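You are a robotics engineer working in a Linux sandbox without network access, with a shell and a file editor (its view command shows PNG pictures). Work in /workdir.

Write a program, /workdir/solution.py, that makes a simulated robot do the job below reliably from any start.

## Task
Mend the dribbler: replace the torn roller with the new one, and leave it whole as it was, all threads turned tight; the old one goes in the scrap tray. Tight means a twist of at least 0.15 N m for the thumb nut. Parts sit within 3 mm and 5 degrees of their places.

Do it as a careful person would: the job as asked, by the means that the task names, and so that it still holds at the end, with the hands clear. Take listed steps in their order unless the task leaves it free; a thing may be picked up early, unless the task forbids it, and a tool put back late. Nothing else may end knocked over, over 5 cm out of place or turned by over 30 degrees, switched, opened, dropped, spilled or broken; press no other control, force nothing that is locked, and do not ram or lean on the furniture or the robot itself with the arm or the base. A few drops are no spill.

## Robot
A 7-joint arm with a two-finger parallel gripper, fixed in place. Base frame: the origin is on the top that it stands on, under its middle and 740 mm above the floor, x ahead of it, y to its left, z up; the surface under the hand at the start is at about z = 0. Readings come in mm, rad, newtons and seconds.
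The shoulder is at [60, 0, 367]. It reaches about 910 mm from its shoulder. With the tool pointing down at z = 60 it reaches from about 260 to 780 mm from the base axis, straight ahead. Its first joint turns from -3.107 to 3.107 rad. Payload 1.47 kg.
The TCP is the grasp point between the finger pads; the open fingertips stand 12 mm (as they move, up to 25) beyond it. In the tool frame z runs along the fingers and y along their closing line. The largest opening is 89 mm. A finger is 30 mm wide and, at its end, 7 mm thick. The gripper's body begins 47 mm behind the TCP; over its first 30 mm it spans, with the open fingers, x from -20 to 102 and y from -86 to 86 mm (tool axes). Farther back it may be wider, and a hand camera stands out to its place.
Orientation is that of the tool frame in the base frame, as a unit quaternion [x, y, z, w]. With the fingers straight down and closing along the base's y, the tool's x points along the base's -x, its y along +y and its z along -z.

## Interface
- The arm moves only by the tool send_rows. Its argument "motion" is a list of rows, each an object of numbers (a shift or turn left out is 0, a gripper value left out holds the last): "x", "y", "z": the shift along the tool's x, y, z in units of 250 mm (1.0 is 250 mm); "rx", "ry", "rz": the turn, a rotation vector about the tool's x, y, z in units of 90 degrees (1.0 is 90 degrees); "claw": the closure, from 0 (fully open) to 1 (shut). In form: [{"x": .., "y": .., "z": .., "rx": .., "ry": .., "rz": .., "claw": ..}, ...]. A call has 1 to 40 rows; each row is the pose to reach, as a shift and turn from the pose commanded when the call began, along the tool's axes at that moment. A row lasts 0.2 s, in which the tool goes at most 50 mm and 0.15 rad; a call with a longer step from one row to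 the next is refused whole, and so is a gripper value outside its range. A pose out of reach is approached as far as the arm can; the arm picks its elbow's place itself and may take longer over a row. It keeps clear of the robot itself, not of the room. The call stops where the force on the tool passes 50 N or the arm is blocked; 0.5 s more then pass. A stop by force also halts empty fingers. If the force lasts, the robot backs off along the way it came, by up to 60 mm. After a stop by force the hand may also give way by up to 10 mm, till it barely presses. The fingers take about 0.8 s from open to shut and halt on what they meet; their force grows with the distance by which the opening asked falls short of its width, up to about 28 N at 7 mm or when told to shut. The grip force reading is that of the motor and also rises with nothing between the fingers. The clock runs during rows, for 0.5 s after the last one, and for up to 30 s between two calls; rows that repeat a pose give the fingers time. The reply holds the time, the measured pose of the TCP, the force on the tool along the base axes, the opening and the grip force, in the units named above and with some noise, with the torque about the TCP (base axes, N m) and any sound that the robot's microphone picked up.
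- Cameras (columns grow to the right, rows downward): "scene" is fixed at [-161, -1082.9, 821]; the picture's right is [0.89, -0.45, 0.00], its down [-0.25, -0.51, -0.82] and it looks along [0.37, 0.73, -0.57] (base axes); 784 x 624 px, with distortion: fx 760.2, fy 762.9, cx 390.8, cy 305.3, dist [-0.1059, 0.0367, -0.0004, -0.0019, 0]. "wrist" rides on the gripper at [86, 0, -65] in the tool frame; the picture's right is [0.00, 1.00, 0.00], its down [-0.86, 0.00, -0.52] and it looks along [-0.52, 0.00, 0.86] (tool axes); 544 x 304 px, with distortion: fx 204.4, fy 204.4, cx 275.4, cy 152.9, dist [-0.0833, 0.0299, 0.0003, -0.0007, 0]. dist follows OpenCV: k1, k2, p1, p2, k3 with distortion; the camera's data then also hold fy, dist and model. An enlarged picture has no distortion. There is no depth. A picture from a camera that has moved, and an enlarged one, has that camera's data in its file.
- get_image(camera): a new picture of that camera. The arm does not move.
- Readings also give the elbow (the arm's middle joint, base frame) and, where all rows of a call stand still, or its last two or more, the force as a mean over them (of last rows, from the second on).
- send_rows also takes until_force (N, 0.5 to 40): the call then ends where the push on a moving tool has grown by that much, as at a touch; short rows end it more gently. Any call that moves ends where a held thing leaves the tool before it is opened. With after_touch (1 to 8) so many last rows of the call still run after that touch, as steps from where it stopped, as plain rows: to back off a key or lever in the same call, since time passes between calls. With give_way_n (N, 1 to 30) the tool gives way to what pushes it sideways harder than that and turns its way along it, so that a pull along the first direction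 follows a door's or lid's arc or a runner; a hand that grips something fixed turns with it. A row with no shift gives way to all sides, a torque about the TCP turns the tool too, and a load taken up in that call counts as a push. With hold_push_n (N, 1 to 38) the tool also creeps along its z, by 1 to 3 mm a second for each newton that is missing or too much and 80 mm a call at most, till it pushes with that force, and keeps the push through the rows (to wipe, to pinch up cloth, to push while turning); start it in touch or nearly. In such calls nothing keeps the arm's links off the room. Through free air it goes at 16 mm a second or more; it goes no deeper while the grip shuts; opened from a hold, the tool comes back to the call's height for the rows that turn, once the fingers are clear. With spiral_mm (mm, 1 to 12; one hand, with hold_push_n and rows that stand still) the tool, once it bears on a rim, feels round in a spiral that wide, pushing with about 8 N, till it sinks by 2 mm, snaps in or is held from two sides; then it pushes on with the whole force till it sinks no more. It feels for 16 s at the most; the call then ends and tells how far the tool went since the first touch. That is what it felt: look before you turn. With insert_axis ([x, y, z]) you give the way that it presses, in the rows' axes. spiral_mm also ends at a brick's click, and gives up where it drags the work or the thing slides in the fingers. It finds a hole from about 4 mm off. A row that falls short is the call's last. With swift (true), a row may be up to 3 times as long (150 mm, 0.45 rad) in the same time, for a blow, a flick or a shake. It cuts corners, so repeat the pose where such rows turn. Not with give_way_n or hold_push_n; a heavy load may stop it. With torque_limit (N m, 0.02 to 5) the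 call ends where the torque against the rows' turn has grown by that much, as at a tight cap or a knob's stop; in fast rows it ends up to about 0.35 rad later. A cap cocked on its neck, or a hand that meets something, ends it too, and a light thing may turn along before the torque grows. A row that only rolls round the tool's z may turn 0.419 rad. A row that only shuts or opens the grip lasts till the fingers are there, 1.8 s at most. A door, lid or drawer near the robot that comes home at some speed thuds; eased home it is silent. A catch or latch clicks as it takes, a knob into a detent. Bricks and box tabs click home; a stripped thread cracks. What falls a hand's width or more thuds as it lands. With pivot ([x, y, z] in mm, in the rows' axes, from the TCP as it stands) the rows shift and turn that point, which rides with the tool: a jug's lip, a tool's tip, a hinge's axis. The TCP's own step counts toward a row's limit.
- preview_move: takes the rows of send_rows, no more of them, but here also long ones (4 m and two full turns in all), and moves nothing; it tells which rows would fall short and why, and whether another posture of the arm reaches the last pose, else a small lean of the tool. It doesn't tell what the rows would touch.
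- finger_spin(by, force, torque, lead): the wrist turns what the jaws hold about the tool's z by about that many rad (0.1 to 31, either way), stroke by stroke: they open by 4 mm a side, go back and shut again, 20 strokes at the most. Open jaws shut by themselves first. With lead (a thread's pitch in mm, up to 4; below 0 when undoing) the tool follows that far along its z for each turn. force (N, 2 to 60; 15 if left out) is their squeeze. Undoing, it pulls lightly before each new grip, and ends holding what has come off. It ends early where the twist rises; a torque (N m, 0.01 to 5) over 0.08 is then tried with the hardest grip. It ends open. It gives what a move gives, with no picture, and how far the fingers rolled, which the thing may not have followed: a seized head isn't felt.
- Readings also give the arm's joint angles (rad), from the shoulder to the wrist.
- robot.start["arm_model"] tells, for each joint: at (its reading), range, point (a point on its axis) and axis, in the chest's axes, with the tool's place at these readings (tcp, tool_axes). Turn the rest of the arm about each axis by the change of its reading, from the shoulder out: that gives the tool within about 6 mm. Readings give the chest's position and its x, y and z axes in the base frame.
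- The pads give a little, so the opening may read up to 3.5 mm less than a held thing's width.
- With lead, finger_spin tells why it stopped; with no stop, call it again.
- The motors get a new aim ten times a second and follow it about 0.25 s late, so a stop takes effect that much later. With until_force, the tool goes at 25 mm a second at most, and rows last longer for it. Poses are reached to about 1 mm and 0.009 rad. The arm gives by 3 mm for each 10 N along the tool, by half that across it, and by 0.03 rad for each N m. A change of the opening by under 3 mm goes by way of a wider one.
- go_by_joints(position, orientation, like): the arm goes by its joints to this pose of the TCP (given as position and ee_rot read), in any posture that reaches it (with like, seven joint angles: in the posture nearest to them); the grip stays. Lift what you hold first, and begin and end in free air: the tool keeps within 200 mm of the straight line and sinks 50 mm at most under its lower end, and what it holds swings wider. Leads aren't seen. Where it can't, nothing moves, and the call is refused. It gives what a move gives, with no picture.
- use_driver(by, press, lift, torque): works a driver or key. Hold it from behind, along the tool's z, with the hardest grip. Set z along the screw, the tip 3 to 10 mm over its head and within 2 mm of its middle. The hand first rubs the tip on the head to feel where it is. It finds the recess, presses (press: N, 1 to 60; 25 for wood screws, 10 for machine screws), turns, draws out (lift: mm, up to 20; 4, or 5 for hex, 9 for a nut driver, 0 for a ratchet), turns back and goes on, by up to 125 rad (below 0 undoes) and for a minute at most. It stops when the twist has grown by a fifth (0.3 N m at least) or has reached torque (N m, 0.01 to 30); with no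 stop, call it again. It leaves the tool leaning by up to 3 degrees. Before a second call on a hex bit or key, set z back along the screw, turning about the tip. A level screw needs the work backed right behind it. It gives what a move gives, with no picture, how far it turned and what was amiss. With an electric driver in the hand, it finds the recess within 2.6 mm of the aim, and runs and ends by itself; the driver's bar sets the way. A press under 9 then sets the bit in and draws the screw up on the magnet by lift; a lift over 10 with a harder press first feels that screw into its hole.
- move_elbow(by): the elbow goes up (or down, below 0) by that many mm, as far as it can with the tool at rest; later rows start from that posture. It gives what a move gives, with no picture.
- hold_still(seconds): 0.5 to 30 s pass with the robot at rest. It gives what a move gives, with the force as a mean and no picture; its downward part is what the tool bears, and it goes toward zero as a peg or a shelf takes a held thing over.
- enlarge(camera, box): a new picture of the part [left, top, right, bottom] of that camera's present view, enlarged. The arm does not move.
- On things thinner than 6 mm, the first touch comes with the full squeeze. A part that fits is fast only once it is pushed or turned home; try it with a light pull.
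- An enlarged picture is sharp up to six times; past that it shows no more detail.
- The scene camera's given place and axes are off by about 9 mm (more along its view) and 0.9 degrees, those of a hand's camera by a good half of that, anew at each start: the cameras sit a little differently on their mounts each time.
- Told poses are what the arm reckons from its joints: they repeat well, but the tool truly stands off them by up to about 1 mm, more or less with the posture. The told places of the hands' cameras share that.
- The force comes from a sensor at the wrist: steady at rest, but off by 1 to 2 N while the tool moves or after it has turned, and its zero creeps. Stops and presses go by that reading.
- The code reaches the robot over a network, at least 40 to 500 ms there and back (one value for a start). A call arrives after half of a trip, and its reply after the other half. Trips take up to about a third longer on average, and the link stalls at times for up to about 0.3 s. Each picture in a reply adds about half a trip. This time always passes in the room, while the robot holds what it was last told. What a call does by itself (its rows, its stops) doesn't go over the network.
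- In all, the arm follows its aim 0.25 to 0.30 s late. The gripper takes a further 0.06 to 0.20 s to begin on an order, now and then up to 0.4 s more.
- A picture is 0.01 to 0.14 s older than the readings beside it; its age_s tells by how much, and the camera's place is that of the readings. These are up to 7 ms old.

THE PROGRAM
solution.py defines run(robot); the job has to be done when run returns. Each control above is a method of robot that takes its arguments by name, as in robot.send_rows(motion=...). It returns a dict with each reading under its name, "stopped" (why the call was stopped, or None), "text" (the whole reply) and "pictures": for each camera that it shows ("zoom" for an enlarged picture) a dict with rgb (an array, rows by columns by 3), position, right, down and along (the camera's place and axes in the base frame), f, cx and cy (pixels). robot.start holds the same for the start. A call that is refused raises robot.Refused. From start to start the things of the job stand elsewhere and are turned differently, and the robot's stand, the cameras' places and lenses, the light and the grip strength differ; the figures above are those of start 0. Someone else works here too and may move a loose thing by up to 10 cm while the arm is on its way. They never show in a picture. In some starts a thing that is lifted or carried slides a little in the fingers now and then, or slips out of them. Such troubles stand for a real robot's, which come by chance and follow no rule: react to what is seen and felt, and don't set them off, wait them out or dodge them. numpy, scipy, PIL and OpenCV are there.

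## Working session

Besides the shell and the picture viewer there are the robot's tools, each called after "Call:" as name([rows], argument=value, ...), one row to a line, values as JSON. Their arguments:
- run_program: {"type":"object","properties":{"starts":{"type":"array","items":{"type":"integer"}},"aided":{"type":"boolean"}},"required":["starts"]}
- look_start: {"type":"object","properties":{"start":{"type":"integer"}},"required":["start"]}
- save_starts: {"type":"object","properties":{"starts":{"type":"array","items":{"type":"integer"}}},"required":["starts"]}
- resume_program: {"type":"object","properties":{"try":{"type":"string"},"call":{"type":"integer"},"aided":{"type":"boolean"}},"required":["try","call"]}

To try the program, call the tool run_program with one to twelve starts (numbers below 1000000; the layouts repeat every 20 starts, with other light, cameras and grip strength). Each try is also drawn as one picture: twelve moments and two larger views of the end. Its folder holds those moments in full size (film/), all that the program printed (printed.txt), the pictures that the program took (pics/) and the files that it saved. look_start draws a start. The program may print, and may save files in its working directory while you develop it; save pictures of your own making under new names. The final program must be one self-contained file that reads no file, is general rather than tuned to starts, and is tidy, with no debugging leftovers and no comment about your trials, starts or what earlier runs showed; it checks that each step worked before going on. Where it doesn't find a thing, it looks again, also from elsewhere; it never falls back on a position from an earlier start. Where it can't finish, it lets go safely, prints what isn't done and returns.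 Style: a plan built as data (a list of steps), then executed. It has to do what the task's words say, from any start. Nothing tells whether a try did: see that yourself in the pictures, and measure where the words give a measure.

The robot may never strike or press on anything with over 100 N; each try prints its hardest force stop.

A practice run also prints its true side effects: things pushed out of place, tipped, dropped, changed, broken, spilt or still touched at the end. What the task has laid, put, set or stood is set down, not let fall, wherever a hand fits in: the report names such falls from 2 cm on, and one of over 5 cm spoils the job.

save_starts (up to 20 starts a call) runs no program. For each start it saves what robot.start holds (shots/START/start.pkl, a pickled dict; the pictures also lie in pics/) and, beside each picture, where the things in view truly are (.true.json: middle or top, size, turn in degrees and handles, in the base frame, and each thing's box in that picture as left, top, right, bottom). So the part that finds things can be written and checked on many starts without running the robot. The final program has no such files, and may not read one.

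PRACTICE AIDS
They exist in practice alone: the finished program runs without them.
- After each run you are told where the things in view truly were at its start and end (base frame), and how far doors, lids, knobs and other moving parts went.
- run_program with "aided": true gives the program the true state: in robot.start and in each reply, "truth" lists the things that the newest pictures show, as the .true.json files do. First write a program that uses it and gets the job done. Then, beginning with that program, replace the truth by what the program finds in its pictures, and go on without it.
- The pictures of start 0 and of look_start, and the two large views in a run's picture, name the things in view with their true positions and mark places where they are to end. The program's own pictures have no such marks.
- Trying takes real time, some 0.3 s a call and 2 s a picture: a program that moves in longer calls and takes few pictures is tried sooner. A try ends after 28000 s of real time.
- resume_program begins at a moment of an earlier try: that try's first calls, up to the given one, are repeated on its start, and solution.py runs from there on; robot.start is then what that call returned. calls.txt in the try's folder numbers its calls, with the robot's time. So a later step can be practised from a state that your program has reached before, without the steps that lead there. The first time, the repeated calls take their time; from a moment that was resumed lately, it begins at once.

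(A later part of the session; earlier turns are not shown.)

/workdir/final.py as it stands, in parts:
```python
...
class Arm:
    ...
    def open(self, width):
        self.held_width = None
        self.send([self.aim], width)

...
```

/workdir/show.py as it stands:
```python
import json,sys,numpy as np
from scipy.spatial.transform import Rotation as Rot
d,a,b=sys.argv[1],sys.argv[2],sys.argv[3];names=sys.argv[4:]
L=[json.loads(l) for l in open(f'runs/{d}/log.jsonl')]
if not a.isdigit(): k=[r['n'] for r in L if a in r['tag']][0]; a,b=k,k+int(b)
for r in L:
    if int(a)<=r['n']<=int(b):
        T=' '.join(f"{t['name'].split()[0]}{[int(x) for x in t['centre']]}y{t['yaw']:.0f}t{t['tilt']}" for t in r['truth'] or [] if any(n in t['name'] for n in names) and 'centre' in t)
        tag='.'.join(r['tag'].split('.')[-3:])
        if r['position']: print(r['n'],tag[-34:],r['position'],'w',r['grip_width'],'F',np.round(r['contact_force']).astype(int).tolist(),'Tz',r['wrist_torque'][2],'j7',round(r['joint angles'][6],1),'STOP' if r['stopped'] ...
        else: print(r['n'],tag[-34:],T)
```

```bash
cd /workdir; python3 show.py 024_start238 scrap 60 torn tray | cut -c1-230
```

```text
141 search.view_from_above.travel [350.6, 155.7, 300.2] w 20.1 F [0, 0, 0] Tz -0.01 j7 -0.0  torn[351, 156, 270]y29t0 scrap[216, 81, 15]y-61t0 
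142 search.view_from_above.look torn[351, 156, 270]y29t0 scrap[216, 81, 15]y-61t0
143 scrap.set_down.travel [269.0, 111.8, 189.0] w 20.1 F [0, 0, 0] Tz -0.01 j7 -0.0  torn[266, 111, 159]y29t6 scrap[216, 81, 15]y-61t0 
144 scrap.set_down.to_height [268.7, 111.6, 97.2] w 20.1 F [0, 0, 0] Tz 0.0 j7 -0.0  torn[266, 110, 67]y29t6 scrap[216, 81, 15]y-61t0 
145 set_down.feel_to.to_height [269.1, 112.1, 88.3] w 20.1 F [0, 0, 1] Tz 0.0 j7 0.0 STOP torn[267, 111, 58]y29t6 scrap[216, 81, 15]y-61t0 
146 recover.to_height [268.7, 111.9, 188.8] w 20.1 F [0, 0, 0] Tz 0.0 j7 -0.0  torn[266, 111, 158]y29t6 scrap[216, 81, 15]y-61t0 
147 search.view_from_above.travel [350.9, 156.0, 299.5] w 20.1 F [0, 0, 0] Tz -0.01 j7 -0.0  torn[351, 157, 269]y34t0 scrap[216, 81, 15]y-61t0 
148 search.view_from_above.look torn[351, 157, 269]y34t0 scrap[216, 81, 15]y-61t0
149 scrap.set_down.travel [271.2, 112.9, 189.0] w 20.1 F [0, 0, 0] Tz 0.0 j7 -0.1  torn[269, 112, 159]y34t6 scrap[216, 81, 15]y-61t0 
150 scrap.set_down.to_height [271.3, 113.7, 96.5] w 20.1 F [0, 0, 0] Tz 0.0 j7 -0.0  torn[269, 112, 66]y34t6 scrap[216, 81, 15]y-61t0 
151 set_down.feel_to.to_height [272.5, 113.6, 87.8] w 20.1 F [0, 0, 2] Tz -0.01 j7 0.0 STOP torn[270, 112, 57]y34t6 scrap[216, 81, 15]y-61t0 
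152 recover.to_height [271.3, 113.2, 189.3] w 20.1 F [0, 0, 0] Tz -0.01 j7 -0.1  torn[269, 112, 159]y34t6 scrap[216, 81, 15]y-61t0 
153 search.view_from_above.travel [351.3, 156.1, 300.2] w 20.1 F [0, 0, 0] Tz 0.0 j7 -0.0  torn[351, 156, 270]y34t0 scrap[216, 81, 15]y-61t0 
154 search.view_from_above.look torn[352, 157, 270]y34t0 scrap[216, 81, 15]y-61t0
155 scrap.set_down.travel [270.3, 112.2, 188.9] w 20.1 F [0, 0, 0] Tz 0.0 j7 -0.1  torn[268, 111, 159]y34t6 scrap[216, 81, 15]y-61t0 
156 scrap.set_down.to_height [269.3, 111.4, 97.2] w 20.1 F [0, 0, 0] Tz 0.0 j7 -0.0  torn[267, 110, 67]y34t6 scrap[216, 81, 15]y-61t0 
157 set_down.feel_to.to_height [270.5, 112.1, 87.9] w 20.1 F [0, 0, 1] Tz -0.01 j7 0.0 STOP torn[268, 111, 58]y34t6 scrap[217, 82, 15]y-61t0 
158 recover.to_height [269.8, 112.0, 189.6] w 20.1 F [0, 0, 0] Tz 0.0 j7 -0.1  torn[267, 111, 159]y34t6 scrap[217, 82, 15]y-61t0 
159 search.view_from_above.travel [350.7, 155.6, 299.2] w 20.1 F [0, 0, 0] Tz 0.0 j7 -0.1  torn[351, 156, 269]y34t0 scrap[217, 82, 15]y-61t0 
160 search.view_from_above.look torn[351, 156, 269]y34t0 scrap[217, 82, 15]y-61t0
161 scrap.set_down.travel [270.9, 113.1, 188.9] w 20.1 F [0, 0, 0] Tz -0.01 j7 -0.1  torn[268, 112, 159]y34t6 scrap[217, 82, 15]y-61t0 
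162 scrap.set_down.to_height [272.4, 112.6, 96.9] w 20.1 F [0, 0, 0] Tz -0.01 j7 -0.0  torn[270, 112, 67]y34t6 scrap[217, 82, 15]y-61t0 
163 set_down.feel_to.to_height [273.5, 113.5, 87.8] w 20.1 F [0, 0, 0] Tz 0.0 j7 -0.0 STOP torn[271, 112, 57]y34t6 scrap[217, 82, 15]y-61t0 
164 recover.to_height [272.0, 112.6, 189.3] w 20.1 F [0, 0, 0] Tz -0.01 j7 -0.1  torn[269, 111, 159]y34t6 scrap[217, 82, 15]y-61t0 
165 search.view_from_above.travel [350.9, 155.7, 300.0] w 20.1 F [0, 0, 0] Tz -0.01 j7 -0.1  torn[351, 156, 270]y34t0 scrap[217, 82, 15]y-61t0 
166 search.view_from_above.look torn[351, 156, 270]y34t0 scrap[217, 82, 15]y-61t0
167 scrap.set_down.travel [271.3, 111.9, 188.0] w 20.1 F [0, 0, 0] Tz -0.01 j7 -0.1  torn[269, 111, 158]y34t6 scrap[217, 82, 15]y-61t0 
168 scrap.set_down.to_height [272.3, 112.1, 96.8] w 20.1 F [0, 0, 0] Tz 0.0 j7 -0.0  torn[270, 111, 66]y34t6 scrap[217, 82, 15]y-61t0 
169 set_down.feel_to.to_height [272.8, 112.6, 87.8] w 20.1 F [0, 0, 1] Tz 0.0 j7 -0.0 STOP torn[270, 111, 58]y34t6 scrap[217, 82, 15]y-61t0 
170 recover.to_height [272.1, 112.0, 188.9] w 20.1 F [0, 0, 0] Tz 0.0 j7 -0.1  torn[269, 111, 158]y34t6 scrap[217, 82, 15]y-61t0 
171 search.view_from_above.travel [351.4, 155.6, 300.2] w 20.1 F [0, 0, 0] Tz -0.01 j7 -0.1  torn[351, 156, 270]y34t0 scrap[217, 82, 15]y-61t0 
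172 search.view_from_above.look torn[351, 156, 270]y34t0 scrap[217, 82, 15]y-61t0
173 scrap.set_down.travel [272.4, 113.2, 188.7] w 20.1 F [0, 0, 0] Tz 0.0 j7 -0.1  torn[269, 112, 158]y34t6 scrap[217, 82, 15]y-61t0 
174 scrap.set_down.to_height [272.4, 112.9, 97.2] w 20.1 F [0, 0, 0] Tz 0.01 j7 -0.0  torn[270, 112, 67]y34t6 scrap[217, 82, 15]y-61t0 
175 set_down.feel_to.to_height [273.2, 113.8, 87.9] w 20.1 F [0, 0, 0] Tz -0.01 j7 -0.0 STOP torn[271, 113, 58]y34t6 scrap[217, 82, 15]y-61t0 
176 recover.to_height [272.1, 113.3, 188.5] w 20.1 F [0, 0, 0] Tz -0.01 j7 -0.1  torn[269, 112, 158]y34t6 scrap[217, 82, 15]y-61t0 
177 put_away.set_down.travel [321.0, -282.7, 188.5] w 20.1 F [0, 0, -1] Tz 0.0 j7 0.0  torn[322, -283, 158]y-42t0 scrap[217, 82, 15]y-61t0 
178 put_away.set_down.to_height [321.8, -282.5, 93.7] w 20.1 F [0, 0, 0] Tz 0.0 j7 -0.2  torn[322, -282, 63]y-42t0 scrap[217, 82, 15]y-61t0 
179 set_down.feel_to.to_height [321.2, -282.5, 58.5] w 20.1 F [0, 0, 0] Tz 0.0 j7 -0.2 STOP torn[322, -282, 28]y-41t0 scrap[217, 82, 15]y-61t0 
180 put_away.set_down.open [321.2, -282.5, 58.4] w 36.0 F [0, 0, 0] Tz 0.0 j7 -0.2  torn[322, -282, 28]y-41t0 scrap[217, 82, 15]y-61t0 
181 put_away.set_down.to_height [320.8, -282.2, 105.7] w 36.0 F [0, 0, 0] Tz 0.0 j7 -0.1  torn[322, -282, 28]y-41t0 scrap[217, 82, 15]y-61t0 
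182 withdraw.open [320.8, -282.1, 105.7] w 47.9 F [0, 0, 0] Tz 0.0 j7 -0.1  torn[322, -282, 28]y-41t0 scrap[217, 82, 15]y-61t0 
183 withdraw.to_height [321.7, -282.4, 259.8] w 47.9 F [0, 0, 0] Tz -0.01 j7 0.1  torn[322, -282, 28]y-41t0 
184 take_loose.approach.travel [339.0, -192.7, 154.7] w 36.0 F [0, 0, 0] Tz 0.0 j7 0.0  torn[322, -282, 28]y-41t0 scrap[217, 82, 15]y-61t0 
185 approach.sight.zoom torn[322, -282, 28]y-41t0 scrap[217, 82, 15]y-61t0
186 take.take_loose.approach [340.1, -193.9, 97.6] w 36.0 F [0, 0, 0] Tz 0.0 j7 -0.1  torn[322, -282, 28]y-41t0 scrap[217, 82, 15]y-61t0 
187 approach.sight.zoom torn[322, -282, 28]y-41t0 scrap[217, 82, 15]y-61t0
188 take.take_loose.approach [340.1, -193.8, 97.7] w 36.0 F [0, 0, 0] Tz -0.01 j7 -0.1  torn[322, -282, 28]y-41t0 scrap[217, 82, 15]y-61t0 
189 close_on.feel_to.to_height [341.3, -193.8, 59.5] w 36.0 F [0, 0, 0] Tz 0.0 j7 -0.2  torn[322, -282, 28]y-41t0 scrap[217, 82, 15]y-61t0 
190 take_loose.close_on.grip [341.2, -193.7, 58.3] w 20.5 F [0, 0, 0] Tz 0.0 j7 -0.2  torn[322, -282, 28]y-41t0 scrap[217, 82, 15]y-61t0 
191 take_loose.sight.zoom torn[322, -282, 28]y-41t0 scrap[217, 82, 15]y-61t0
192 take_loose.lift.to_height [340.8, -193.9, 189.1] w 20.1 F [0, 0, 0] Tz 0.0 j7 0.1  torn[322, -282, 28]y-41t0 scrap[217, 82, 15]y-61t0 
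193 bring.hold_over.travel [386.1, -74.9, 188.9] w 20.1 F [0, 0, 0] Tz 0.01 j7 0.6  torn[322, -282, 28]y-41t0 scrap[217, 82, 15]y-61t0 
194 bring.check_hold.rest [386.0, -75.0, 189.1] w 20.1 F [0, 0, 0] Tz 0.0 j7 0.6  torn[322, -282, 28]y-41t0 scrap[217, 82, 15]y-61t0 
195 check_hold.sight.zoom torn[322, -282, 28]y-41t0 scrap[217, 82, 15]y-61t0
196 bring.hold_over.travel [386.0, -75.0, 189.0] w 20.1 F [0, 0, 0] Tz 0.0 j7 0.6  torn[322, -282, 28]y-41t0 scrap[217, 82, 15]y-61t0 
197 fit.lower_on_pin.to_height [386.2, -75.0, 168.8] w 20.1 F [0, 0, 0] Tz 0.01 j7 0.6  torn[322, -282, 28]y-41t0 scrap[217, 82, 15]y-61t0 
198 lower_on_pin.feel_to.to_height [386.1, -75.2, 158.5] w 20.1 F [0, 0, 0] Tz 0.0 j7 0.6 STOP torn[322, -282, 28]y-41t0 scrap[217, 82, 15]y-61t0 
199 fit.lower_on_pin.seek_bore [384.3, -74.9, 79.3] w 20.1 F [0, 0, 0] Tz 0.0 j7 0.5  torn[322, -282, 28]y-41t0 scrap[217, 82, 15]y-61t0 
200 fit.lower_on_pin.seek_bore [385.1, -75.0, 79.3] w 20.1 F [0, 1, 0] Tz 0.01 j7 0.5  torn[322, -282, 28]y-41t0 scrap[217, 82, 15]y-61t0 
201 seek_bore.feel_to.to_height [385.3, -74.9, 79.2] w 20.1 F [0, 0, 0] Tz 0.0 j7 0.5 STOP torn[322, -282, 28]y-41t0 scrap[217, 82, 15]y-61t0 
```

```bash
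cd /workdir; python3 - <<'E'
import json,numpy as np
L=[json.loads(l) for l in open('runs/024_start406/log.jsonl')]
for r in L:
    if ('tighten' in r['tag'] or 'run_down' in r['tag']) and r['position'] and r['n']<275:
        print(r['n'],r['tag'][-30:],r['position'],'w',r['grip_width'],'g',r['gripper_force'],'F',np.round(r['contact_force']).astype(int).tolist(),'T',r['wrist_torque'],'j7',round(r['joint angles'][6],2),r['opt'],r['stopped'] or '',r['heard'] or '')
E
```

```text
234 wn_nut.regrip_nut.wind_to.roll [524.5, -142.4, 130.8] w 34.0 g 0.1 F [0, -1, 0] T [0.1, 0.01, 0.02] j7 -1.95 {}  
235 run_down_nut.regrip_nut [525.0, -143.7, 129.7] w 34.0 g 0.1 F [0, 0, 0] T [0.05, 0.01, 0.02] j7 -1.95 {}  
236 run_down_nut.regrip_nut.grip [525.1, -142.6, 129.6] w 23.9 g 27.6 F [1, 0, 0] T [0.07, -0.02, 0.02] j7 -1.95 {}  
237 run_down_nut.shift [525.1, -142.6, 129.6] w 23.9 g 27.3 F [2, 0, 0] T [0.09, -0.03, 0.01] j7 -1.95 {}  
238 run_down_nut.roll [525.0, -143.4, 129.2] w 23.9 g 27.7 F [0, 1, -1] T [-0.11, 0.03, -0.06] j7 2.0 {'torque_limit': 0.1}  
239 run_down_nut.open [524.9, -143.4, 129.2] w 33.6 g 0.0 F [0, 1, 0] T [-0.22, 0.02, -0.07] j7 2.0 {}  
240 regrip_nut.wind_to.right_elbow [525.2, -143.1, 129.4] w 33.6 g 0.1 F [0, 2, -1] T [-0.27, -0.01, -0.08] j7 2.38 {'by': 200}  
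241 wn_nut.regrip_nut.wind_to.roll [525.1, -143.4, 129.2] w 33.6 g 0.1 F [0, 0, 0] T [-0.01, 0.03, -0.01] j7 -1.77 {}  
242 run_down_nut.regrip_nut [525.1, -143.3, 129.1] w 33.6 g 0.1 F [0, 0, 0] T [-0.01, 0.0, -0.01] j7 -1.77 {}  
243 run_down_nut.regrip_nut.grip [525.4, -143.2, 129.2] w 23.5 g 27.3 F [1, 0, 0] T [-0.05, 0.0, -0.02] j7 -1.77 {}  
244 run_down_nut.shift [525.3, -143.2, 129.2] w 23.5 g 28.2 F [1, 0, 0] T [-0.04, -0.02, -0.02] j7 -1.77 {}  
245 run_down_nut.roll [525.3, -143.1, 128.8] w 23.5 g 27.9 F [0, -1, 0] T [0.23, -0.02, 0.04] j7 0.1 {'torque_limit': 0.1} stopped in row 6: the torque grew by the amount asked; the commanded pose is now the measured one 
246 run_down_nut.open [525.4, -143.2, 128.8] w 34.0 g 0.0 F [0, -1, 1] T [0.22, -0.02, 0.06] j7 0.1 {}  
247 en_nut.regrip_nut.wind_to.roll [525.3, -143.5, 128.8] w 34.0 g 0.1 F [0, -2, 1] T [0.23, 0.02, 0.05] j7 -0.73 {}  
248 tighten_nut.regrip_nut [525.4, -143.5, 125.4] w 34.0 g 0.0 F [0, -1, 0] T [0.19, 0.02, 0.06] j7 -0.72 {}  
249 tighten_nut.regrip_nut.grip [525.2, -143.3, 125.4] w 23.9 g 28.1 F [0, -1, 1] T [0.2, 0.01, 0.06] j7 -0.72 {}  
250 tighten_nut.roll [525.2, -143.1, 125.1] w 23.9 g 27.5 F [0, 0, 0] T [-0.03, 0.03, 0.0] j7 0.71 {'torque_limit': 0.22}  
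251 tighten_nut.open [525.3, -143.1, 125.1] w 34.4 g 0.1 F [0, 0, 0] T [-0.01, 0.03, -0.02] j7 0.72 {}  
252 en_nut.regrip_nut.wind_to.roll [525.3, -142.9, 125.2] w 34.4 g 0.1 F [0, 0, 0] T [0.04, 0.03, -0.01] j7 -0.65 {}  
253 tighten_nut.regrip_nut [525.1, -142.8, 124.9] w 34.4 g 0.0 F [0, 0, 0] T [0.04, 0.0, 0.0] j7 -0.65 {}  
254 tighten_nut.regrip_nut.grip [525.3, -143.3, 126.1] w 23.5 g 28.2 F [1, -1, 0] T [0.05, 0.02, 0.02] j7 -0.65 {}  
255 tighten_nut.roll [525.2, -143.3, 125.8] w 23.5 g 27.6 F [0, 0, 0] T [-0.03, 0.0, 0.0] j7 0.79 {'torque_limit': 0.198}  
256 tighten_nut.open [525.2, -143.3, 125.8] w 33.6 g 0.0 F [0, 0, 0] T [-0.04, 0.01, -0.01] j7 0.79 {}  
257 en_nut.regrip_nut.wind_to.roll [525.4, -142.5, 125.5] w 33.6 g 0.1 F [0, 0, 0] T [0.0, 0.0, 0.0] j7 -0.64 {}  
258 tighten_nut.regrip_nut [525.1, -142.7, 125.4] w 33.6 g 0.0 F [0, 0, 0] T [0.05, -0.01, 0.0] j7 -0.64 {}  
259 tighten_nut.regrip_nut.grip [525.4, -143.0, 125.7] w 23.5 g 27.9 F [1, -1, 0] T [-0.04, -0.02, 0.02] j7 -0.64 {}  
260 tighten_nut.roll [525.4, -143.3, 125.5] w 23.5 g 27.9 F [0, 1, 0] T [-0.11, -0.02, 0.0] j7 0.81 {'torque_limit': 0.18039999999999998}  
261 tighten_nut.open [525.4, -143.3, 125.4] w 33.6 g 0.0 F [0, 0, 0] T [-0.09, -0.03, -0.01] j7 0.81 {}  
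264 tighten_nut.regrip_nut.travel [525.3, -142.9, 155.2] w 35.7 g 0.0 F [0, 0, 0] T [-0.03, 0.02, 0.0] j7 -0.69 {}  
265 en_nut.regrip_nut.wind_to.roll [525.2, -143.3, 155.0] w 35.7 g 0.2 F [0, 0, 0] T [-0.02, -0.03, 0.0] j7 -0.8 {}  
266 tighten_nut.regrip_nut [524.4, -143.6, 125.4] w 35.7 g 0.1 F [0, 0, 0] T [0.0, 0.01, 0.0] j7 -0.77 {}  
267 tighten_nut.regrip_nut.grip [524.6, -143.6, 125.6] w 23.5 g 27.6 F [0, 0, 1] T [-0.03, -0.01, -0.01] j7 -0.77 {}  
268 tighten_nut.roll [524.9, -142.7, 125.1] w 23.5 g 27.3 F [0, 0, 0] T [-0.03, -0.02, 0.01] j7 0.7 {'torque_limit': 0.22}  
269 tighten_nut.open [524.9, -142.7, 125.1] w 33.6 g 0.1 F [0, 0, 0] T [-0.05, -0.04, -0.01] j7 0.7 {}  
270 en_nut.regrip_nut.wind_to.roll [525.1, -142.8, 125.2] w 33.6 g 0.0 F [0, 0, 0] T [-0.05, 0.02, -0.01] j7 -0.68 {}  
271 tighten_nut.regrip_nut [525.3, -142.9, 125.4] w 33.6 g 0.0 F [0, 0, 0] T [0.01, 0.02, 0.0] j7 -0.68 {}  
272 tighten_nut.regrip_nut.grip [525.4, -143.2, 125.5] w 23.9 g 28.2 F [1, -1, 0] T [-0.01, -0.01, 0.0] j7 -0.68 {}  
273 tighten_nut.roll [525.2, -143.4, 125.2] w 23.9 g 28.1 F [0, 0, 0] T [-0.03, -0.02, -0.01] j7 0.79 {'torque_limit': 0.198}  
274 tighten_nut.open [525.2, -143.4, 125.2] w 34.4 g 0.2 F [0, 0, 0] T [-0.06, -0.02, -0.01] j7 0.79 {}  
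```

```bash
cd /workdir; python3 - <<'E'
import json,numpy as np
from scipy.spatial.transform import Rotation as R
L=[json.loads(l) for l in open('runs/024_start406/log.jsonl')]
for r in L:
    if r['position'] and 212<r['n'] and ('roll' in r['tag'][-6:] or 'elbow' in r['tag'] or r['n']<234):
        T=' '.join(f"{t['name'].split()[0]}{t['centre']}y{t['yaw']:.0f}t{t['tilt']}" for t in r['truth'] or [] if 'nut' in t['name'] and 'centre' in t)
        ax=R.from_quat(r['ee_rot']).as_matrix()
        print(r['n'],r['tag'][-24:],r['position'],'w',r['grip_width'],'T',r['wrist_torque'],'j',np.round(r['joint angles'],1)[[0,2,4,6]],'tilt %.1f'%np.degrees(np.arccos(-ax[2,2])),r['opt'].get('torque_limit',''),'STOP' if r['stopped'] else '',T,r['heard'] or '')
E
```

```text
213 ke_loose.approach.travel [411.2, -224.2, 155.3] w 39.9 T [0.05, -0.03, 0.01] j [-0.1 -0.4  0.1 -0.1] tilt 0.3   thumb[412.0, -225.0, 8.0]y13t0 
215 take.take_loose.approach [411.3, -225.1, 58.9] w 39.9 T [0.0, 0.03, 0.0] j [-0.2 -0.3  0.4 -0.3] tilt 0.3   thumb[412.0, -225.0, 8.0]y13t0 
217 take.take_loose.approach [411.3, -224.8, 58.4] w 39.9 T [0.04, -0.03, 0.0] j [-0.2 -0.3  0.4 -0.3] tilt 0.3   thumb[412.0, -225.0, 8.0]y13t0 
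218 ose_on.feel_to.to_height [410.9, -225.5, 30.3] w 39.9 T [-0.01, -0.01, 0.0] j [-0.3 -0.2  0.4 -0.3] tilt 0.3   thumb[412.0, -225.0, 8.0]y13t0 
219 take_loose.close_on.grip [410.8, -225.5, 30.2] w 23.9 T [0.01, -0.01, 0.0] j [-0.3 -0.2  0.4 -0.3] tilt 0.3   thumb[411.0, -226.0, 8.0]y13t1 
221 ake_loose.lift.to_height [410.7, -224.4, 159.6] w 23.9 T [-0.04, 0.02, -0.01] j [-0.1 -0.5  0.1 -0.1] tilt 0.3   thumb[411.0, -225.0, 138.0]y17t1 
222 t.bring.hold_over.travel [525.4, -142.0, 159.7] w 23.9 T [-0.25, -0.01, -0.06] j [-0.3 -0.  -0.  -2.2] tilt 0.4   thumb[525.0, -142.0, 138.0]y159t1 
223 ut.bring.check_hold.rest [525.1, -141.9, 159.8] w 23.9 T [-0.2, 0.01, -0.06] j [-0.3 -0.   0.  -2.2] tilt 0.4   thumb[525.0, -142.0, 138.0]y159t1 
225 t.bring.hold_over.travel [525.1, -141.9, 159.7] w 23.9 T [-0.2, 0.05, -0.06] j [-0.3 -0.   0.  -2.2] tilt 0.4   thumb[525.0, -142.0, 138.0]y159t1 
226 t.lower_on_pin.to_height [524.7, -142.3, 141.3] w 23.9 T [-0.18, 0.0, -0.05] j [-0.3 -0.   0.  -2.2] tilt 0.4   thumb[525.0, -142.0, 119.0]y159t1 
227 on_pin.feel_to.to_height [525.4, -142.9, 132.7] w 23.9 T [-0.06, 0.04, 0.0] j [-0.3 -0.  -0.  -2.2] tilt 0.5  STOP thumb[526.0, -142.0, 111.0]y159t1 
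228 start_nut.to_height [525.6, -142.8, 132.8] w 23.9 T [-0.06, 0.03, 0.0] j [-0.3 -0.  -0.  -2.2] tilt 0.4   thumb[526.0, -142.0, 111.0]y159t1 
229 start_nut.roll [525.0, -142.6, 130.7] w 23.5 T [0.15, 0.01, 0.02] j [ 0.2 -0.5  0.4  0.5] tilt 0.3 0.1 STOP thumb[525.0, -143.0, 108.0]y-11t0 
230 start_nut.to_height [525.0, -142.6, 130.7] w 23.5 T [0.2, 0.01, 0.05] j [ 0.2 -0.5  0.4  0.5] tilt 0.3   thumb[525.0, -143.0, 108.0]y-11t0 
231 nut.comes_free.to_height [525.0, -142.6, 130.7] w 23.5 T [0.14, -0.04, 0.06] j [ 0.2 -0.5  0.4  0.5] tilt 0.3   thumb[525.0, -143.0, 108.0]y-11t0 
232 nut.comes_free.to_height [525.0, -142.6, 130.7] w 23.5 T [0.16, 0.03, 0.06] j [ 0.2 -0.5  0.4  0.5] tilt 0.3   thumb[525.0, -143.0, 108.0]y-11t0 
233 start_nut.open [524.9, -142.6, 130.7] w 34.0 T [0.19, -0.02, 0.04] j [ 0.2 -0.5  0.4  0.5] tilt 0.3   thumb[525.0, -143.0, 108.0]y-11t0 
234 .regrip_nut.wind_to.roll [524.5, -142.4, 130.8] w 34.0 T [0.1, 0.01, 0.02] j [-0.2 -0.1  0.  -2. ] tilt 0.2   thumb[525.0, -143.0, 108.0]y-11t0 
238 run_down_nut.roll [525.0, -143.4, 129.2] w 23.9 T [-0.11, 0.03, -0.06] j [ 0.5 -0.9  0.7  2. ] tilt 0.1 0.1  thumb[525.0, -143.0, 108.0]y97t0 
240 _nut.wind_to.right_elbow [525.2, -143.1, 129.4] w 33.6 T [-0.27, -0.01, -0.08] j [-0.1 -0.2  0.1  2.4] tilt 0.1   thumb[525.0, -143.0, 108.0]y97t0 
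241 .regrip_nut.wind_to.roll [525.1, -143.4, 129.2] w 33.6 T [-0.01, 0.03, -0.01] j [-0.9  0.6 -0.5 -1.8] tilt 0.2   thumb[525.0, -143.0, 108.0]y97t0 
245 run_down_nut.roll [525.3, -143.1, 128.8] w 23.5 T [0.23, -0.02, 0.04] j [-0.5  0.2 -0.2  0.1] tilt 0.3 0.1 STOP thumb[525.0, -143.0, 108.0]y-23t0 
247 .regrip_nut.wind_to.roll [525.3, -143.5, 128.8] w 34.0 T [0.23, 0.02, 0.05] j [-0.7  0.4 -0.3 -0.7] tilt 0.2   thumb[525.0, -143.0, 108.0]y-23t0 
250 tighten_nut.roll [525.2, -143.1, 125.1] w 23.9 T [-0.03, 0.03, 0.0] j [-0.4  0.1 -0.   0.7] tilt 0.2 0.22  thumb[525.0, -143.0, 107.0]y-115t0 
252 .regrip_nut.wind_to.roll [525.3, -142.9, 125.2] w 34.4 T [0.04, 0.03, -0.01] j [-0.7  0.4 -0.3 -0.7] tilt 0.1   thumb[525.0, -143.0, 107.0]y-115t0 
255 tighten_nut.roll [525.2, -143.3, 125.8] w 23.5 T [-0.03, 0.0, 0.0] j [-0.3  0.  -0.   0.8] tilt nan 0.198  thumb[525.0, -143.0, 107.0]y153t0 
257 .regrip_nut.wind_to.roll [525.4, -142.5, 125.5] w 33.6 T [0.0, 0.0, 0.0] j [-0.6  0.3 -0.3 -0.6] tilt 0.2   thumb[525.0, -143.0, 107.0]y153t0 
260 tighten_nut.roll [525.4, -143.3, 125.5] w 23.5 T [-0.11, -0.02, 0.0] j [-0.4  0.1 -0.1  0.8] tilt 0.1 0.18039999999999998  thumb[525.0, -143.0, 107.0]y62t0 
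265 .regrip_nut.wind_to.roll [525.2, -143.3, 155.0] w 35.7 T [-0.02, -0.03, 0.0] j [-0.6  0.3 -0.2 -0.8] tilt 0.2   thumb[525.0, -143.0, 107.0]y62t0 
268 tighten_nut.roll [524.9, -142.7, 125.1] w 23.5 T [-0.03, -0.02, 0.01] j [-0.3  0.  -0.   0.7] tilt 0.1 0.22  thumb[525.0, -143.0, 107.0]y-30t0 
270 .regrip_nut.wind_to.roll [525.1, -142.8, 125.2] w 33.6 T [-0.05, 0.02, -0.01] j [-0.6  0.3 -0.2 -0.7] tilt 0.1   thumb[525.0, -143.0, 107.0]y-30t0 
273 tighten_nut.roll [525.2, -143.4, 125.2] w 23.9 T [-0.03, -0.02, -0.01] j [-0.3  0.  -0.   0.8] tilt 0.1 0.198  thumb[525.0, -143.0, 107.0]y-122t0 
275 .regrip_nut.wind_to.roll [525.2, -143.0, 125.2] w 34.4 T [-0.02, 0.0, -0.01] j [-0.6  0.3 -0.2 -0.7] tilt 0.2   thumb[525.0, -143.0, 107.0]y-122t0 
278 tighten_nut.roll [525.2, -143.2, 125.0] w 23.9 T [-0.03, 0.0, -0.01] j [-0.3 -0.   0.   0.8] tilt 0.2 0.18039999999999998  thumb[525.0, -143.0, 106.0]y147t0 
283 .regrip_nut.wind_to.roll [524.7, -143.3, 154.8] w 36.3 T [0.03, -0.02, 0.0] j [-0.6  0.3 -0.2 -0.8] tilt 0.2   thumb[525.0, -143.0, 106.0]y147t0 
286 tighten_nut.roll [525.2, -143.1, 125.1] w 23.5 T [-0.05, 0.05, 0.0] j [-0.2 -0.1  0.   0.7] tilt 0.3 0.22  thumb[525.0, -143.0, 106.0]y55t0 
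288 .regrip_nut.wind_to.roll [525.2, -142.9, 125.1] w 33.6 T [0.06, 0.03, 0.0] j [-0.5  0.2 -0.1 -0.7] tilt 0.1   thumb[525.0, -143.0, 106.0]y55t0 
291 tighten_nut.roll [525.3, -143.4, 125.0] w 23.9 T [-0.12, -0.03, 0.0] j [-0.2 -0.1  0.   0.8] tilt 0.3 0.198  thumb[525.0, -143.0, 106.0]y-36t0 
293 .regrip_nut.wind_to.roll [525.0, -143.5, 125.3] w 34.4 T [0.0, -0.02, 0.0] j [-0.5  0.2 -0.2 -0.7] tilt 0.1   thumb[525.0, -143.0, 106.0]y-36t0 
296 tighten_nut.roll [525.2, -143.0, 125.2] w 23.9 T [-0.11, -0.02, 0.01] j [-0.2 -0.1  0.   0.8] tilt 0.2 0.18039999999999998  thumb[525.0, -143.0, 106.0]y-129t0 
301 .regrip_nut.wind_to.roll [524.9, -142.7, 154.3] w 35.7 T [-0.04, 0.02, 0.0] j [-0.5  0.2 -0.1 -0.8] tilt 0.3   thumb[525.0, -143.0, 106.0]y-129t0 
304 tighten_nut.roll [525.0, -142.8, 125.3] w 23.5 T [-0.09, -0.02, 0.01] j [-0.2 -0.1  0.1  0.7] tilt 0.2 0.22  thumb[525.0, -143.0, 105.0]y141t0 
306 .regrip_nut.wind_to.roll [525.3, -143.3, 125.3] w 33.6 T [-0.02, -0.04, 0.02] j [-0.4  0.1 -0.1 -0.7] tilt 0.1   thumb[525.0, -143.0, 105.0]y141t0 
309 tighten_nut.roll [525.3, -143.0, 125.1] w 23.9 T [-0.05, -0.01, 0.0] j [-0.2 -0.1  0.1  0.8] tilt 0.2 0.198  thumb[525.0, -143.0, 105.0]y49t0 
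311 .regrip_nut.wind_to.roll [525.3, -142.8, 125.4] w 33.6 T [0.03, -0.05, 0.01] j [-0.4  0.2 -0.1 -0.7] tilt 0.1   thumb[525.0, -143.0, 105.0]y49t0 
314 tighten_nut.roll [525.3, -143.1, 125.5] w 23.5 T [-0.07, 0.04, -0.02] j [-0.1 -0.2  0.1  0.8] tilt 0.2 0.18039999999999998  thumb[525.0, -143.0, 105.0]y-42t0 
319 .regrip_nut.wind_to.roll [524.8, -142.8, 155.0] w 35.7 T [0.01, 0.02, -0.01] j [-0.4  0.1 -0.1 -0.8] tilt 0.2   thumb[525.0, -143.0, 105.0]y-42t0 
322 tighten_nut.roll [525.2, -143.0, 125.6] w 23.9 T [-0.05, -0.01, 0.0] j [-0.1 -0.2  0.1  0.7] tilt 0.1 0.22  thumb[525.0, -143.0, 105.0]y-134t0 
324 .regrip_nut.wind_to.roll [525.4, -142.9, 125.5] w 33.6 T [0.02, 0.06, 0.0] j [-0.4  0.1 -0.1 -0.7] tilt 0.2   thumb[525.0, -143.0, 105.0]y-134t0 
327 tighten_nut.roll [525.2, -143.1, 125.4] w 23.5 T [-0.01, 0.01, -0.01] j [-0.1 -0.2  0.1  0.8] tilt 0.2 0.198  thumb[525.0, -143.0, 105.0]y135t0 
329 .regrip_nut.wind_to.roll [525.4, -142.9, 125.5] w 33.6 T [0.03, 0.05, 0.0] j [-0.4  0.1 -0.1 -0.7] tilt 0.3   thumb[525.0, -143.0, 105.0]y135t0 
332 tighten_nut.roll [525.1, -143.2, 124.9] w 23.5 T [-0.07, -0.04, -0.05] j [-0.1 -0.2  0.1  0.8] tilt 0.1 0.18039999999999998  thumb[525.0, -143.0, 104.0]y43t0 
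337 .regrip_nut.wind_to.roll [524.9, -143.1, 154.9] w 35.7 T [0.04, -0.03, 0.0] j [-0.3  0.  -0.  -0.8] tilt 0.2   thumb[525.0, -143.0, 104.0]y43t0 
340 tighten_nut.roll [525.5, -143.4, 125.1] w 23.9 T [-0.05, 0.0, 0.0] j [-0.  -0.3  0.2  0.7] tilt 0.1 0.22  thumb[525.0, -143.0, 104.0]y-49t0 
342 .regrip_nut.wind_to.roll [525.2, -142.9, 125.9] w 33.6 T [-0.04, 0.01, 0.0] j [-0.3  0.  -0.  -0.7] tilt 0.1   thumb[525.0, -143.0, 104.0]y-49t0 
345 tighten_nut.roll [525.1, -143.1, 125.7] w 23.9 T [-0.06, 0.02, -0.04] j [-0.  -0.3  0.2  0.8] tilt 0.2 0.198  thumb[525.0, -143.0, 104.0]y-140t0 
347 .regrip_nut.wind_to.roll [524.9, -143.1, 125.6] w 33.6 T [0.05, 0.03, -0.01] j [-0.3  0.  -0.  -0.7] tilt 0.2   thumb[525.0, -143.0, 104.0]y-141t0 
350 tighten_nut.roll [525.2, -143.3, 125.5] w 23.9 T [-0.1, -0.02, 0.0] j [-0.  -0.3  0.2  0.8] tilt 0.1 0.18039999999999998  thumb[525.0, -143.0, 104.0]y128t0 <stdin>:8: RuntimeWarning: invalid value encountered in arccos
```

```bash
cd /workdir; python3 - <<'E'
import json,numpy as np
L=[json.loads(l) for l in open('runs/024_start238/log.jsonl')]
for r in L:
    if r['n'] in (143,144,145,151): print(r['n'],r['stopped'],r['joint angles'],r['contact_force'],r['wrist_torque'])
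L=[json.loads(l) for l in open('runs/017_start238/log.jsonl')]
for r in L:
    if 'scrap' in r['tag'] and r['position']: print(r['n'],r['tag'][-25:],r['position'],r['stopped'],r['joint angles'],r['contact_force'],r['wrist_torque'])
print([t for t in L[-1]['truth'] if 'tray' in t['name']])
E
python3 show.py 017_start238 scrap 10 torn tray | cut -c1-200; ls runs/024_start238/film
```

```text
143 None [0.4, -0.51, 0.106, 2.927, 0.066, 0.831, -0.045] [0.0, -0.1, 0.0] [0.03, 0.0, -0.01]
144 None [0.368, -0.084, 0.134, 2.976, 0.028, 0.36, -0.012] [-0.3, -0.2, -0.1] [0.03, -0.04, 0.0]
145 stopped in row 4: the force on the tool changed by as much as was asked; the commanded pose now lies on the row's line, as far along as the tool got [0.361, -0.031, 0.136, 2.969, 0.007, 0.312, 0.003] [0.2, 0.0, 0.9] [-0.04, 0.05, 0.0]
151 stopped in row 4: the force on the tool changed by as much as was asked; the commanded pose now lies on the row's line, as far along as the tool got [0.342, -0.019, 0.152, 2.955, 0.0, 0.316, 0.005] [0.4, 0.0, 1.6] [0.02, 0.06, -0.01]
179 _mounted.travel.to_height [256.6, -214.1, 154.8] None [-0.335, -0.276, -0.56, 2.873, -0.295, 0.517, -0.093] [0.2, -0.2, 0.2] [0.03, 0.03, -0.01]
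180 .take.grip_mounted.travel [385.5, -74.0, 155.3] None [-0.047, -0.099, -0.182, 2.731, -0.038, 0.511, 0.6] [-0.2, -0.1, -0.3] [0.01, -0.03, 0.0]
181 ke.grip_mounted.to_height [384.5, -74.5, 112.7] None [-0.04, 0.061, -0.18, 2.74, 0.033, 0.346, 0.545] [-0.1, 0.2, 0.2] [-0.03, -0.01, 0.0]
182 lose_on.feel_to.to_height [385.4, -74.1, 80.4] None [-0.059, 0.195, -0.138, 2.728, 0.122, 0.223, 0.482] [0.0, 0.3, -0.3] [-0.04, -0.01, 0.0]
183 rip_mounted.close_on.grip [385.1, -74.3, 80.3] None [-0.058, 0.195, -0.14, 2.728, 0.119, 0.225, 0.485] [-1.1, -0.7, -0.2] [-0.04, -0.01, 0.0]
184 scrap.take.lift.to_height [385.1, -74.1, 167.2] None [-0.047, -0.14, -0.183, 2.724, -0.047, 0.555, 0.606] [-0.1, -0.1, -0.2] [0.01, -0.01, -0.01]
185 scrap.take.lift.to_height [384.8, -73.9, 189.9] None [-0.054, -0.215, -0.178, 2.71, -0.063, 0.644, 0.616] [0.4, -0.1, 0.0] [0.01, 0.05, 0.0]
186 ch.view_from_above.travel [289.1, 122.9, 300.7] None [0.471, -0.744, 0.021, 2.74, 0.014, 1.147, -0.009] [0.1, 0.1, 0.0] [-0.03, 0.01, -0.01]
188 scrap.set_down.travel [250.7, 101.2, 188.4] None [0.466, -0.609, 0.028, 2.991, 0.019, 0.869, -0.012] [0.4, -0.1, 0.0] [0.01, 0.06, 0.0]
189 scrap.set_down.to_height [250.9, 101.2, 98.1] None [0.456, -0.148, 0.038, 3.04, 0.014, 0.36, -0.009] [0.4, 0.0, -0.3] [0.0, 0.05, 0.0]
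190 et_down.feel_to.to_height [251.4, 101.5, 63.6] stopped in row 11: the force on the tool changed by as much as was asked; the commanded pose now lies on the row's line, as far along as the tool got [0.443, 0.073, 0.037, 3.019, -0.03, 0.161, 0.021] [0.3, 0.1, 1.4] [0.02, -0.01, 0.0]
191 scrap.set_down.open [251.4, 101.4, 63.6] None [0.443, 0.073, 0.035, 3.019, -0.03, 0.159, 0.023] [0.0, -0.1, 0.2] [0.01, 0.0, 0.0]
192 scrap.set_down.to_height [250.1, 100.6, 109.4] None [0.447, -0.225, 0.052, 3.049, 0.026, 0.424, -0.017] [0.1, 0.0, 0.3] [0.01, 0.01, 0.0]
193 om_above.travel.to_height [251.1, 100.9, 155.6] None [0.45, -0.473, 0.047, 3.03, 0.033, 0.691, -0.023] [0.3, -0.1, 0.1] [0.01, 0.03, -0.01]
194 ch.view_from_above.travel [289.3, 121.2, 299.9] None [0.443, -0.749, 0.04, 2.744, 0.028, 1.145, -0.026] [0.0, 0.0, 0.2] [0.0, -0.01, 0.0]
[{'name': 'scrap tray', 'top': [216.0, 81.0, 4.0], 'size': [124.0, 104.0], 'yaw': -61.0}, {'name': 'scrap tray', 'centre': [216.0, 81.0, 15.0], 'size': [130.0, 110.0, 30.0], 'yaw': -61.0, 'tilt': 0, 'foot_top_z': [0.0, 30.0]}]
179 grip_mounted.travel.to_height [256.6, -214.1, 154.8] w 53.1 F [0, 0, 0] Tz -0.01 j7 -0.1  torn[385, -74, 49]y-45t0 scrap[216, 81, 15]y-61t0 
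180 take.grip_mounted.travel [385.5, -74.0, 155.3] w 36.0 F [0, 0, 0] Tz 0.0 j7 0.6  torn[385, -74, 49]y-45t0 scrap[216, 81, 15]y-61t0 
181 take.grip_mounted.to_height [384.5, -74.5, 112.7] w 36.0 F [0, 0, 0] Tz 0.0 j7 0.5  torn[385, -74, 49]y-45t0 scrap[216, 81, 15]y-61t0 
182 close_on.feel_to.to_height [385.4, -74.1, 80.4] w 36.0 F [0, 0, 0] Tz 0.0 j7 0.5  torn[385, -74, 49]y-45t0 scrap[216, 81, 15]y-61t0 
183 grip_mounted.close_on.grip [385.1, -74.3, 80.3] w 20.1 F [-1, -1, 0] Tz 0.0 j7 0.5  torn[386, -74, 49]y-45t0 scrap[216, 81, 15]y-61t0 
184 take.lift.to_height [385.1, -74.1, 167.2] w 20.1 F [0, 0, 0] Tz -0.01 j7 0.6  torn[386, -74, 136]y-45t0 scrap[216, 81, 15]y-61t0 
185 take.lift.to_height [384.8, -73.9, 189.9] w 20.1 F [0, 0, 0] Tz 0.0 j7 0.6  torn[385, -73, 159]y-45t0 scrap[216, 81, 15]y-61t0 
186 search.view_from_above.travel [289.1, 122.9, 300.7] w 20.1 F [0, 0, 0] Tz -0.01 j7 -0.0  torn[289, 123, 269]y28t0 scrap[216, 81, 15]y-61t0 
187 search.view_from_above.look torn[289, 123, 269]y28t0 scrap[216, 81, 15]y-61t0
188 scrap.set_down.travel [250.7, 101.2, 188.4] w 20.1 F [0, 0, 0] Tz 0.0 j7 -0.0  torn[248, 100, 157]y28t6 scrap[216, 81, 15]y-61t0 
189 scrap.set_down.to_height [250.9, 101.2, 98.1] w 20.1 F [0, 0, 0] Tz 0.0 j7 -0.0  torn[248, 100, 67]y28t6 scrap[216, 81, 15]y-61t0 
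00_0s.png
01_21s.png
02_44s.png
03_68s.png
04_95s.png
05_122s.png
06_164s.png
07_206s.png
08_259s.png
09_330s.png
10_407s.png
11_476s.png
```

```bash
cd /workdir; cat nutturn.py; python3 - <<'E'
import json,glob,numpy as np
from scipy.spatial.transform import Rotation as R
for d in sorted(glob.glob('runs/024*'))+sorted(glob.glob('runs/017*')):
    L=[json.loads(l) for l in open(d+'/log.jsonl')]
    print(d)
    P=None
    for i,r in enumerate(L):
        if not r['position']: continue
        if r['opt'].get('torque_limit') and (r['stopped'] or 'tighten' in r['tag']) and '406' not in d:
            a=R.from_quat(P['ee_rot']).inv()*R.from_quat(r['ee_rot'])
            ny=lambda q:[(t['yaw'],t['centre'][2]) for t in q['truth'] or [] if 'nut' in t['name'] and 'centre' in t]
            print('  ',r['n'],r['tag'][-18:],r['opt'],'roll %.2f'%a.as_rotvec()[2],'Tz',P['wrist_torque'][2],r['wrist_torque'][2],L[i+1]['wrist_torque'][2],'g',r['gripper_force'],(r['stopped'] or '')[:18],ny(P),ny(r))
        P=r
E
```

```text
import json,glob,sys,numpy as np
for d in sorted(glob.glob(sys.argv[1])):
    L=[json.loads(l) for l in open(d+'/log.jsonl')]
    def ny(r):
        t=[t for t in r['truth'] if t['name']=='thumb nut']
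        return t[0]['yaw'] if t else np.nan
    def tot(key,sg=1):
        return sum((sg*(ny(a)-ny(b))+20)%360-20 for a,b in zip(L[:-1],L[1:]) if key in b['tag'])
    S=[k for k,r in enumerate(L) if 'start_nut.roll' in r['tag']]
    if not S: print(d[-8:],'no nut');continue
    st=(ny(L[S[-1]-1])-ny(L[S[-1]])+20)%360-20
    print(d[-8:],'undo',tot('unscrew',-1),'start',st,'down',tot('run_down'),'tight',tot('tighten'),'sum',st+tot('run_down')+tot('tighten'),[ (r['opt']['torque_limit'],r['wrist_torque'][2],bool(r['stopped'])) for r in L if 'tighten' in r['tag'] and 'torque_limit' in r['opt']])
runs/024_start219
   268 run_down_nut.roll {'torque_limit': 0.1} roll 3.00 Tz 0.01 -0.17 -0.06 g 27.8 stopped in row 9:  [(-140.0, 104.0)] [(64.0, 104.0)]
   273 tighten_nut.roll {'torque_limit': 0.22} roll 0.75 Tz -0.07 -0.18 -0.02 g 27.9 stopped in row 16: [(65.0, 104.0)] [(49.0, 104.0)]
runs/024_start232
   270 run_down_nut.roll {'torque_limit': 0.1} roll 2.66 Tz 0.0 -0.09 0.0 g 27.6 stopped in row 8:  [(-63.0, 104.0)] [(145.0, 104.0)]
   275 tighten_nut.roll {'torque_limit': 0.22} roll 0.40 Tz 0.02 -0.18 -0.01 g 27.5 stopped in row 9:  [(145.0, 104.0)] [(129.0, 104.0)]
runs/024_start238
   308 run_down_nut.roll {'torque_limit': 0.1} roll 2.57 Tz 0.02 -0.08 -0.01 g 28.0 stopped in row 8:  [(-74.0, 104.0)] [(144.0, 104.0)]
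   313 tighten_nut.roll {'torque_limit': 0.22} roll 0.47 Tz -0.03 -0.16 0.0 g 28.1 stopped in row 11: [(144.0, 104.0)] [(122.0, 104.0)]
runs/024_start403
   294 run_down_nut.roll {'torque_limit': 0.1} roll 2.36 Tz 0.01 -0.04 0.0 g 27.9 stopped in row 8:  [(-25.0, 104.0)] [(-157.0, 104.0)]
   299 tighten_nut.roll {'torque_limit': 0.22} roll 0.36 Tz 0.01 -0.09 0.0 g 27.7 stopped in row 8:  [(-157.0, 104.0)] [(-178.0, 104.0)]
runs/024_start405
   274 run_down_nut.roll {'torque_limit': 0.1} roll 2.58 Tz -0.02 -0.08 -0.01 g 27.9 stopped in row 8:  [(-55.0, 104.0)] [(158.0, 104.0)]
   279 tighten_nut.roll {'torque_limit': 0.22} roll 0.53 Tz -0.02 -0.14 0.0 g 27.5 stopped in row 12: [(158.0, 104.0)] [(141.0, 104.0)]
runs/024_start406
runs/024_start408
   271 run_down_nut.roll {'torque_limit': 0.1} roll 2.58 Tz 0.03 -0.06 -0.01 g 27.6 stopped in row 8:  [(-109.0, 104.0)] [(104.0, 104.0)]
   276 tighten_nut.roll {'torque_limit': 0.22} roll 0.68 Tz 0.0 -0.11 0.0 g 28.1 stopped in row 15: [(104.0, 104.0)] [(87.0, 104.0)]
runs/024_start411
   274 run_down_nut.roll {'torque_limit': 0.1} roll 2.62 Tz 0.01 -0.02 0.0 g 27.4 stopped in row 8:  [(-63.0, 104.0)] [(146.0, 104.0)]
   279 tighten_nut.roll {'torque_limit': 0.22} roll 0.33 Tz 0.03 -0.17 0.0 g 27.7 stopped in row 8:  [(146.0, 104.0)] [(127.0, 104.0)]
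runs/017_start200
   268 run_down_nut.roll {'torque_limit': 0.1} roll 2.62 Tz -0.02 -0.06 -0.01 g 27.6 stopped in row 9:  [(-109.0, 104.0)] [(103.0, 104.0)]
   273 tighten_nut.roll {'torque_limit': 0.22} roll 0.30 Tz -0.02 -0.07 0.0 g 28.1 stopped in row 7:  [(103.0, 104.0)] [(86.0, 104.0)]
runs/017_start204
   265 run_down_nut.roll {'torque_limit': 0.1} roll 2.54 Tz 0.01 -0.01 0.03 g 27.7 stopped in row 8:  [(-8.0, 104.0)] [(-152.0, 104.0)]
   270 tighten_nut.roll {'torque_limit': 0.22} roll 0.40 Tz -0.01 -0.13 0.01 g 28.1 stopped in row 9:  [(-152.0, 104.0)] [(-175.0, 104.0)]
runs/017_start210
   268 run_down_nut.roll {'torque_limit': 0.1} roll 2.41 Tz 0.01 -0.04 0.01 g 27.5 stopped in row 8:  [(-114.0, 104.0)] [(112.0, 104.0)]
   273 tighten_nut.roll {'torque_limit': 0.22} roll 0.50 Tz 0.01 -0.14 0.01 g 27.6 stopped in row 12: [(112.0, 104.0)] [(89.0, 104.0)]
runs/017_start221
   268 run_down_nut.roll {'torque_limit': 0.1} roll 2.51 Tz 0.0 -0.06 0.0 g 27.1 stopped in row 8:  [(-61.0, 104.0)] [(153.0, 104.0)]
   273 tighten_nut.roll {'torque_limit': 0.22} roll 0.67 Tz -0.05 -0.18 0.0 g 26.3 stopped in row 15: [(153.0, 104.0)] [(135.0, 104.0)]
runs/017_start223
   268 run_down_nut.roll {'torque_limit': 0.1} roll 2.58 Tz -0.01 -0.04 0.0 g 27.0 stopped in row 8:  [(-61.0, 104.0)] [(155.0, 104.0)]
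   273 tighten_nut.roll {'torque_limit': 0.22} roll 0.55 Tz 0.04 -0.1 -0.01 g 27.1 stopped in row 12: [(155.0, 104.0)] [(132.0, 104.0)]
runs/017_start226
   265 run_down_nut.roll {'torque_limit': 0.1} roll 2.61 Tz 0.02 -0.09 0.0 g 27.8 stopped in row 9:  [(-64.0, 104.0)] [(144.0, 104.0)]
   270 tighten_nut.roll {'torque_limit': 0.22} roll 1.59 Tz 0.02 0.23 0.0 g 28.4  [(144.0, 104.0)] [(126.0, 104.0)]
   275 tighten_nut.roll {'torque_limit': 0.198} roll 0.02 Tz -0.08 -0.12 0.0 g 27.8 stopped in row 3:  [(126.0, 104.0)] [(126.0, 104.0)]
runs/017_start228
   288 run_down_nut.roll {'torque_limit': 0.1} roll 3.06 Tz 0.01 -0.05 -0.02 g 28.3 stopped in row 10: [(-122.0, 104.0)] [(65.0, 104.0)]
   293 tighten_nut.roll {'torque_limit': 0.22} roll 0.84 Tz 0.0 -0.09 -0.01 g 28.2 stopped in row 18: [(65.0, 104.0)] [(43.0, 104.0)]
runs/017_start231
   265 run_down_nut.roll {'torque_limit': 0.1} roll 2.66 Tz 0.0 -0.09 -0.01 g 26.5 stopped in row 9:  [(-60.0, 104.0)] [(152.0, 104.0)]
   270 tighten_nut.roll {'torque_limit': 0.22} roll 0.33 Tz -0.01 -0.17 0.0 g 27.0 stopped in row 8:  [(152.0, 104.0)] [(134.0, 104.0)]
runs/017_start232
runs/017_start233
   271 run_down_nut.roll {'torque_limit': 0.1} roll 2.61 Tz 0.0 -0.09 0.0 g 28.3 stopped in row 8:  [(-58.0, 104.0)] [(152.0, 104.0)]
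   276 tighten_nut.roll {'torque_limit': 0.22} roll 0.74 Tz 0.01 -0.16 -0.01 g 27.6 stopped in row 16: [(152.0, 104.0)] [(133.0, 104.0)]
runs/017_start236
   276 run_down_nut.roll {'torque_limit': 0.1} roll 2.59 Tz 0.01 -0.06 0.0 g 27.4 stopped in row 9:  [(-63.0, 104.0)] [(146.0, 104.0)]
   281 tighten_nut.roll {'torque_limit': 0.22} roll 0.75 Tz -0.01 -0.17 0.0 g 28.3 stopped in row 17: [(147.0, 104.0)] [(127.0, 104.0)]
runs/017_start238
```

View /workdir/runs/024_start238/p142_search.view_from_above.look.png

```text
The path /workdir/runs/024_start238/p142_search.view_from_above.look.png does not exist. Please provide a valid path.
```

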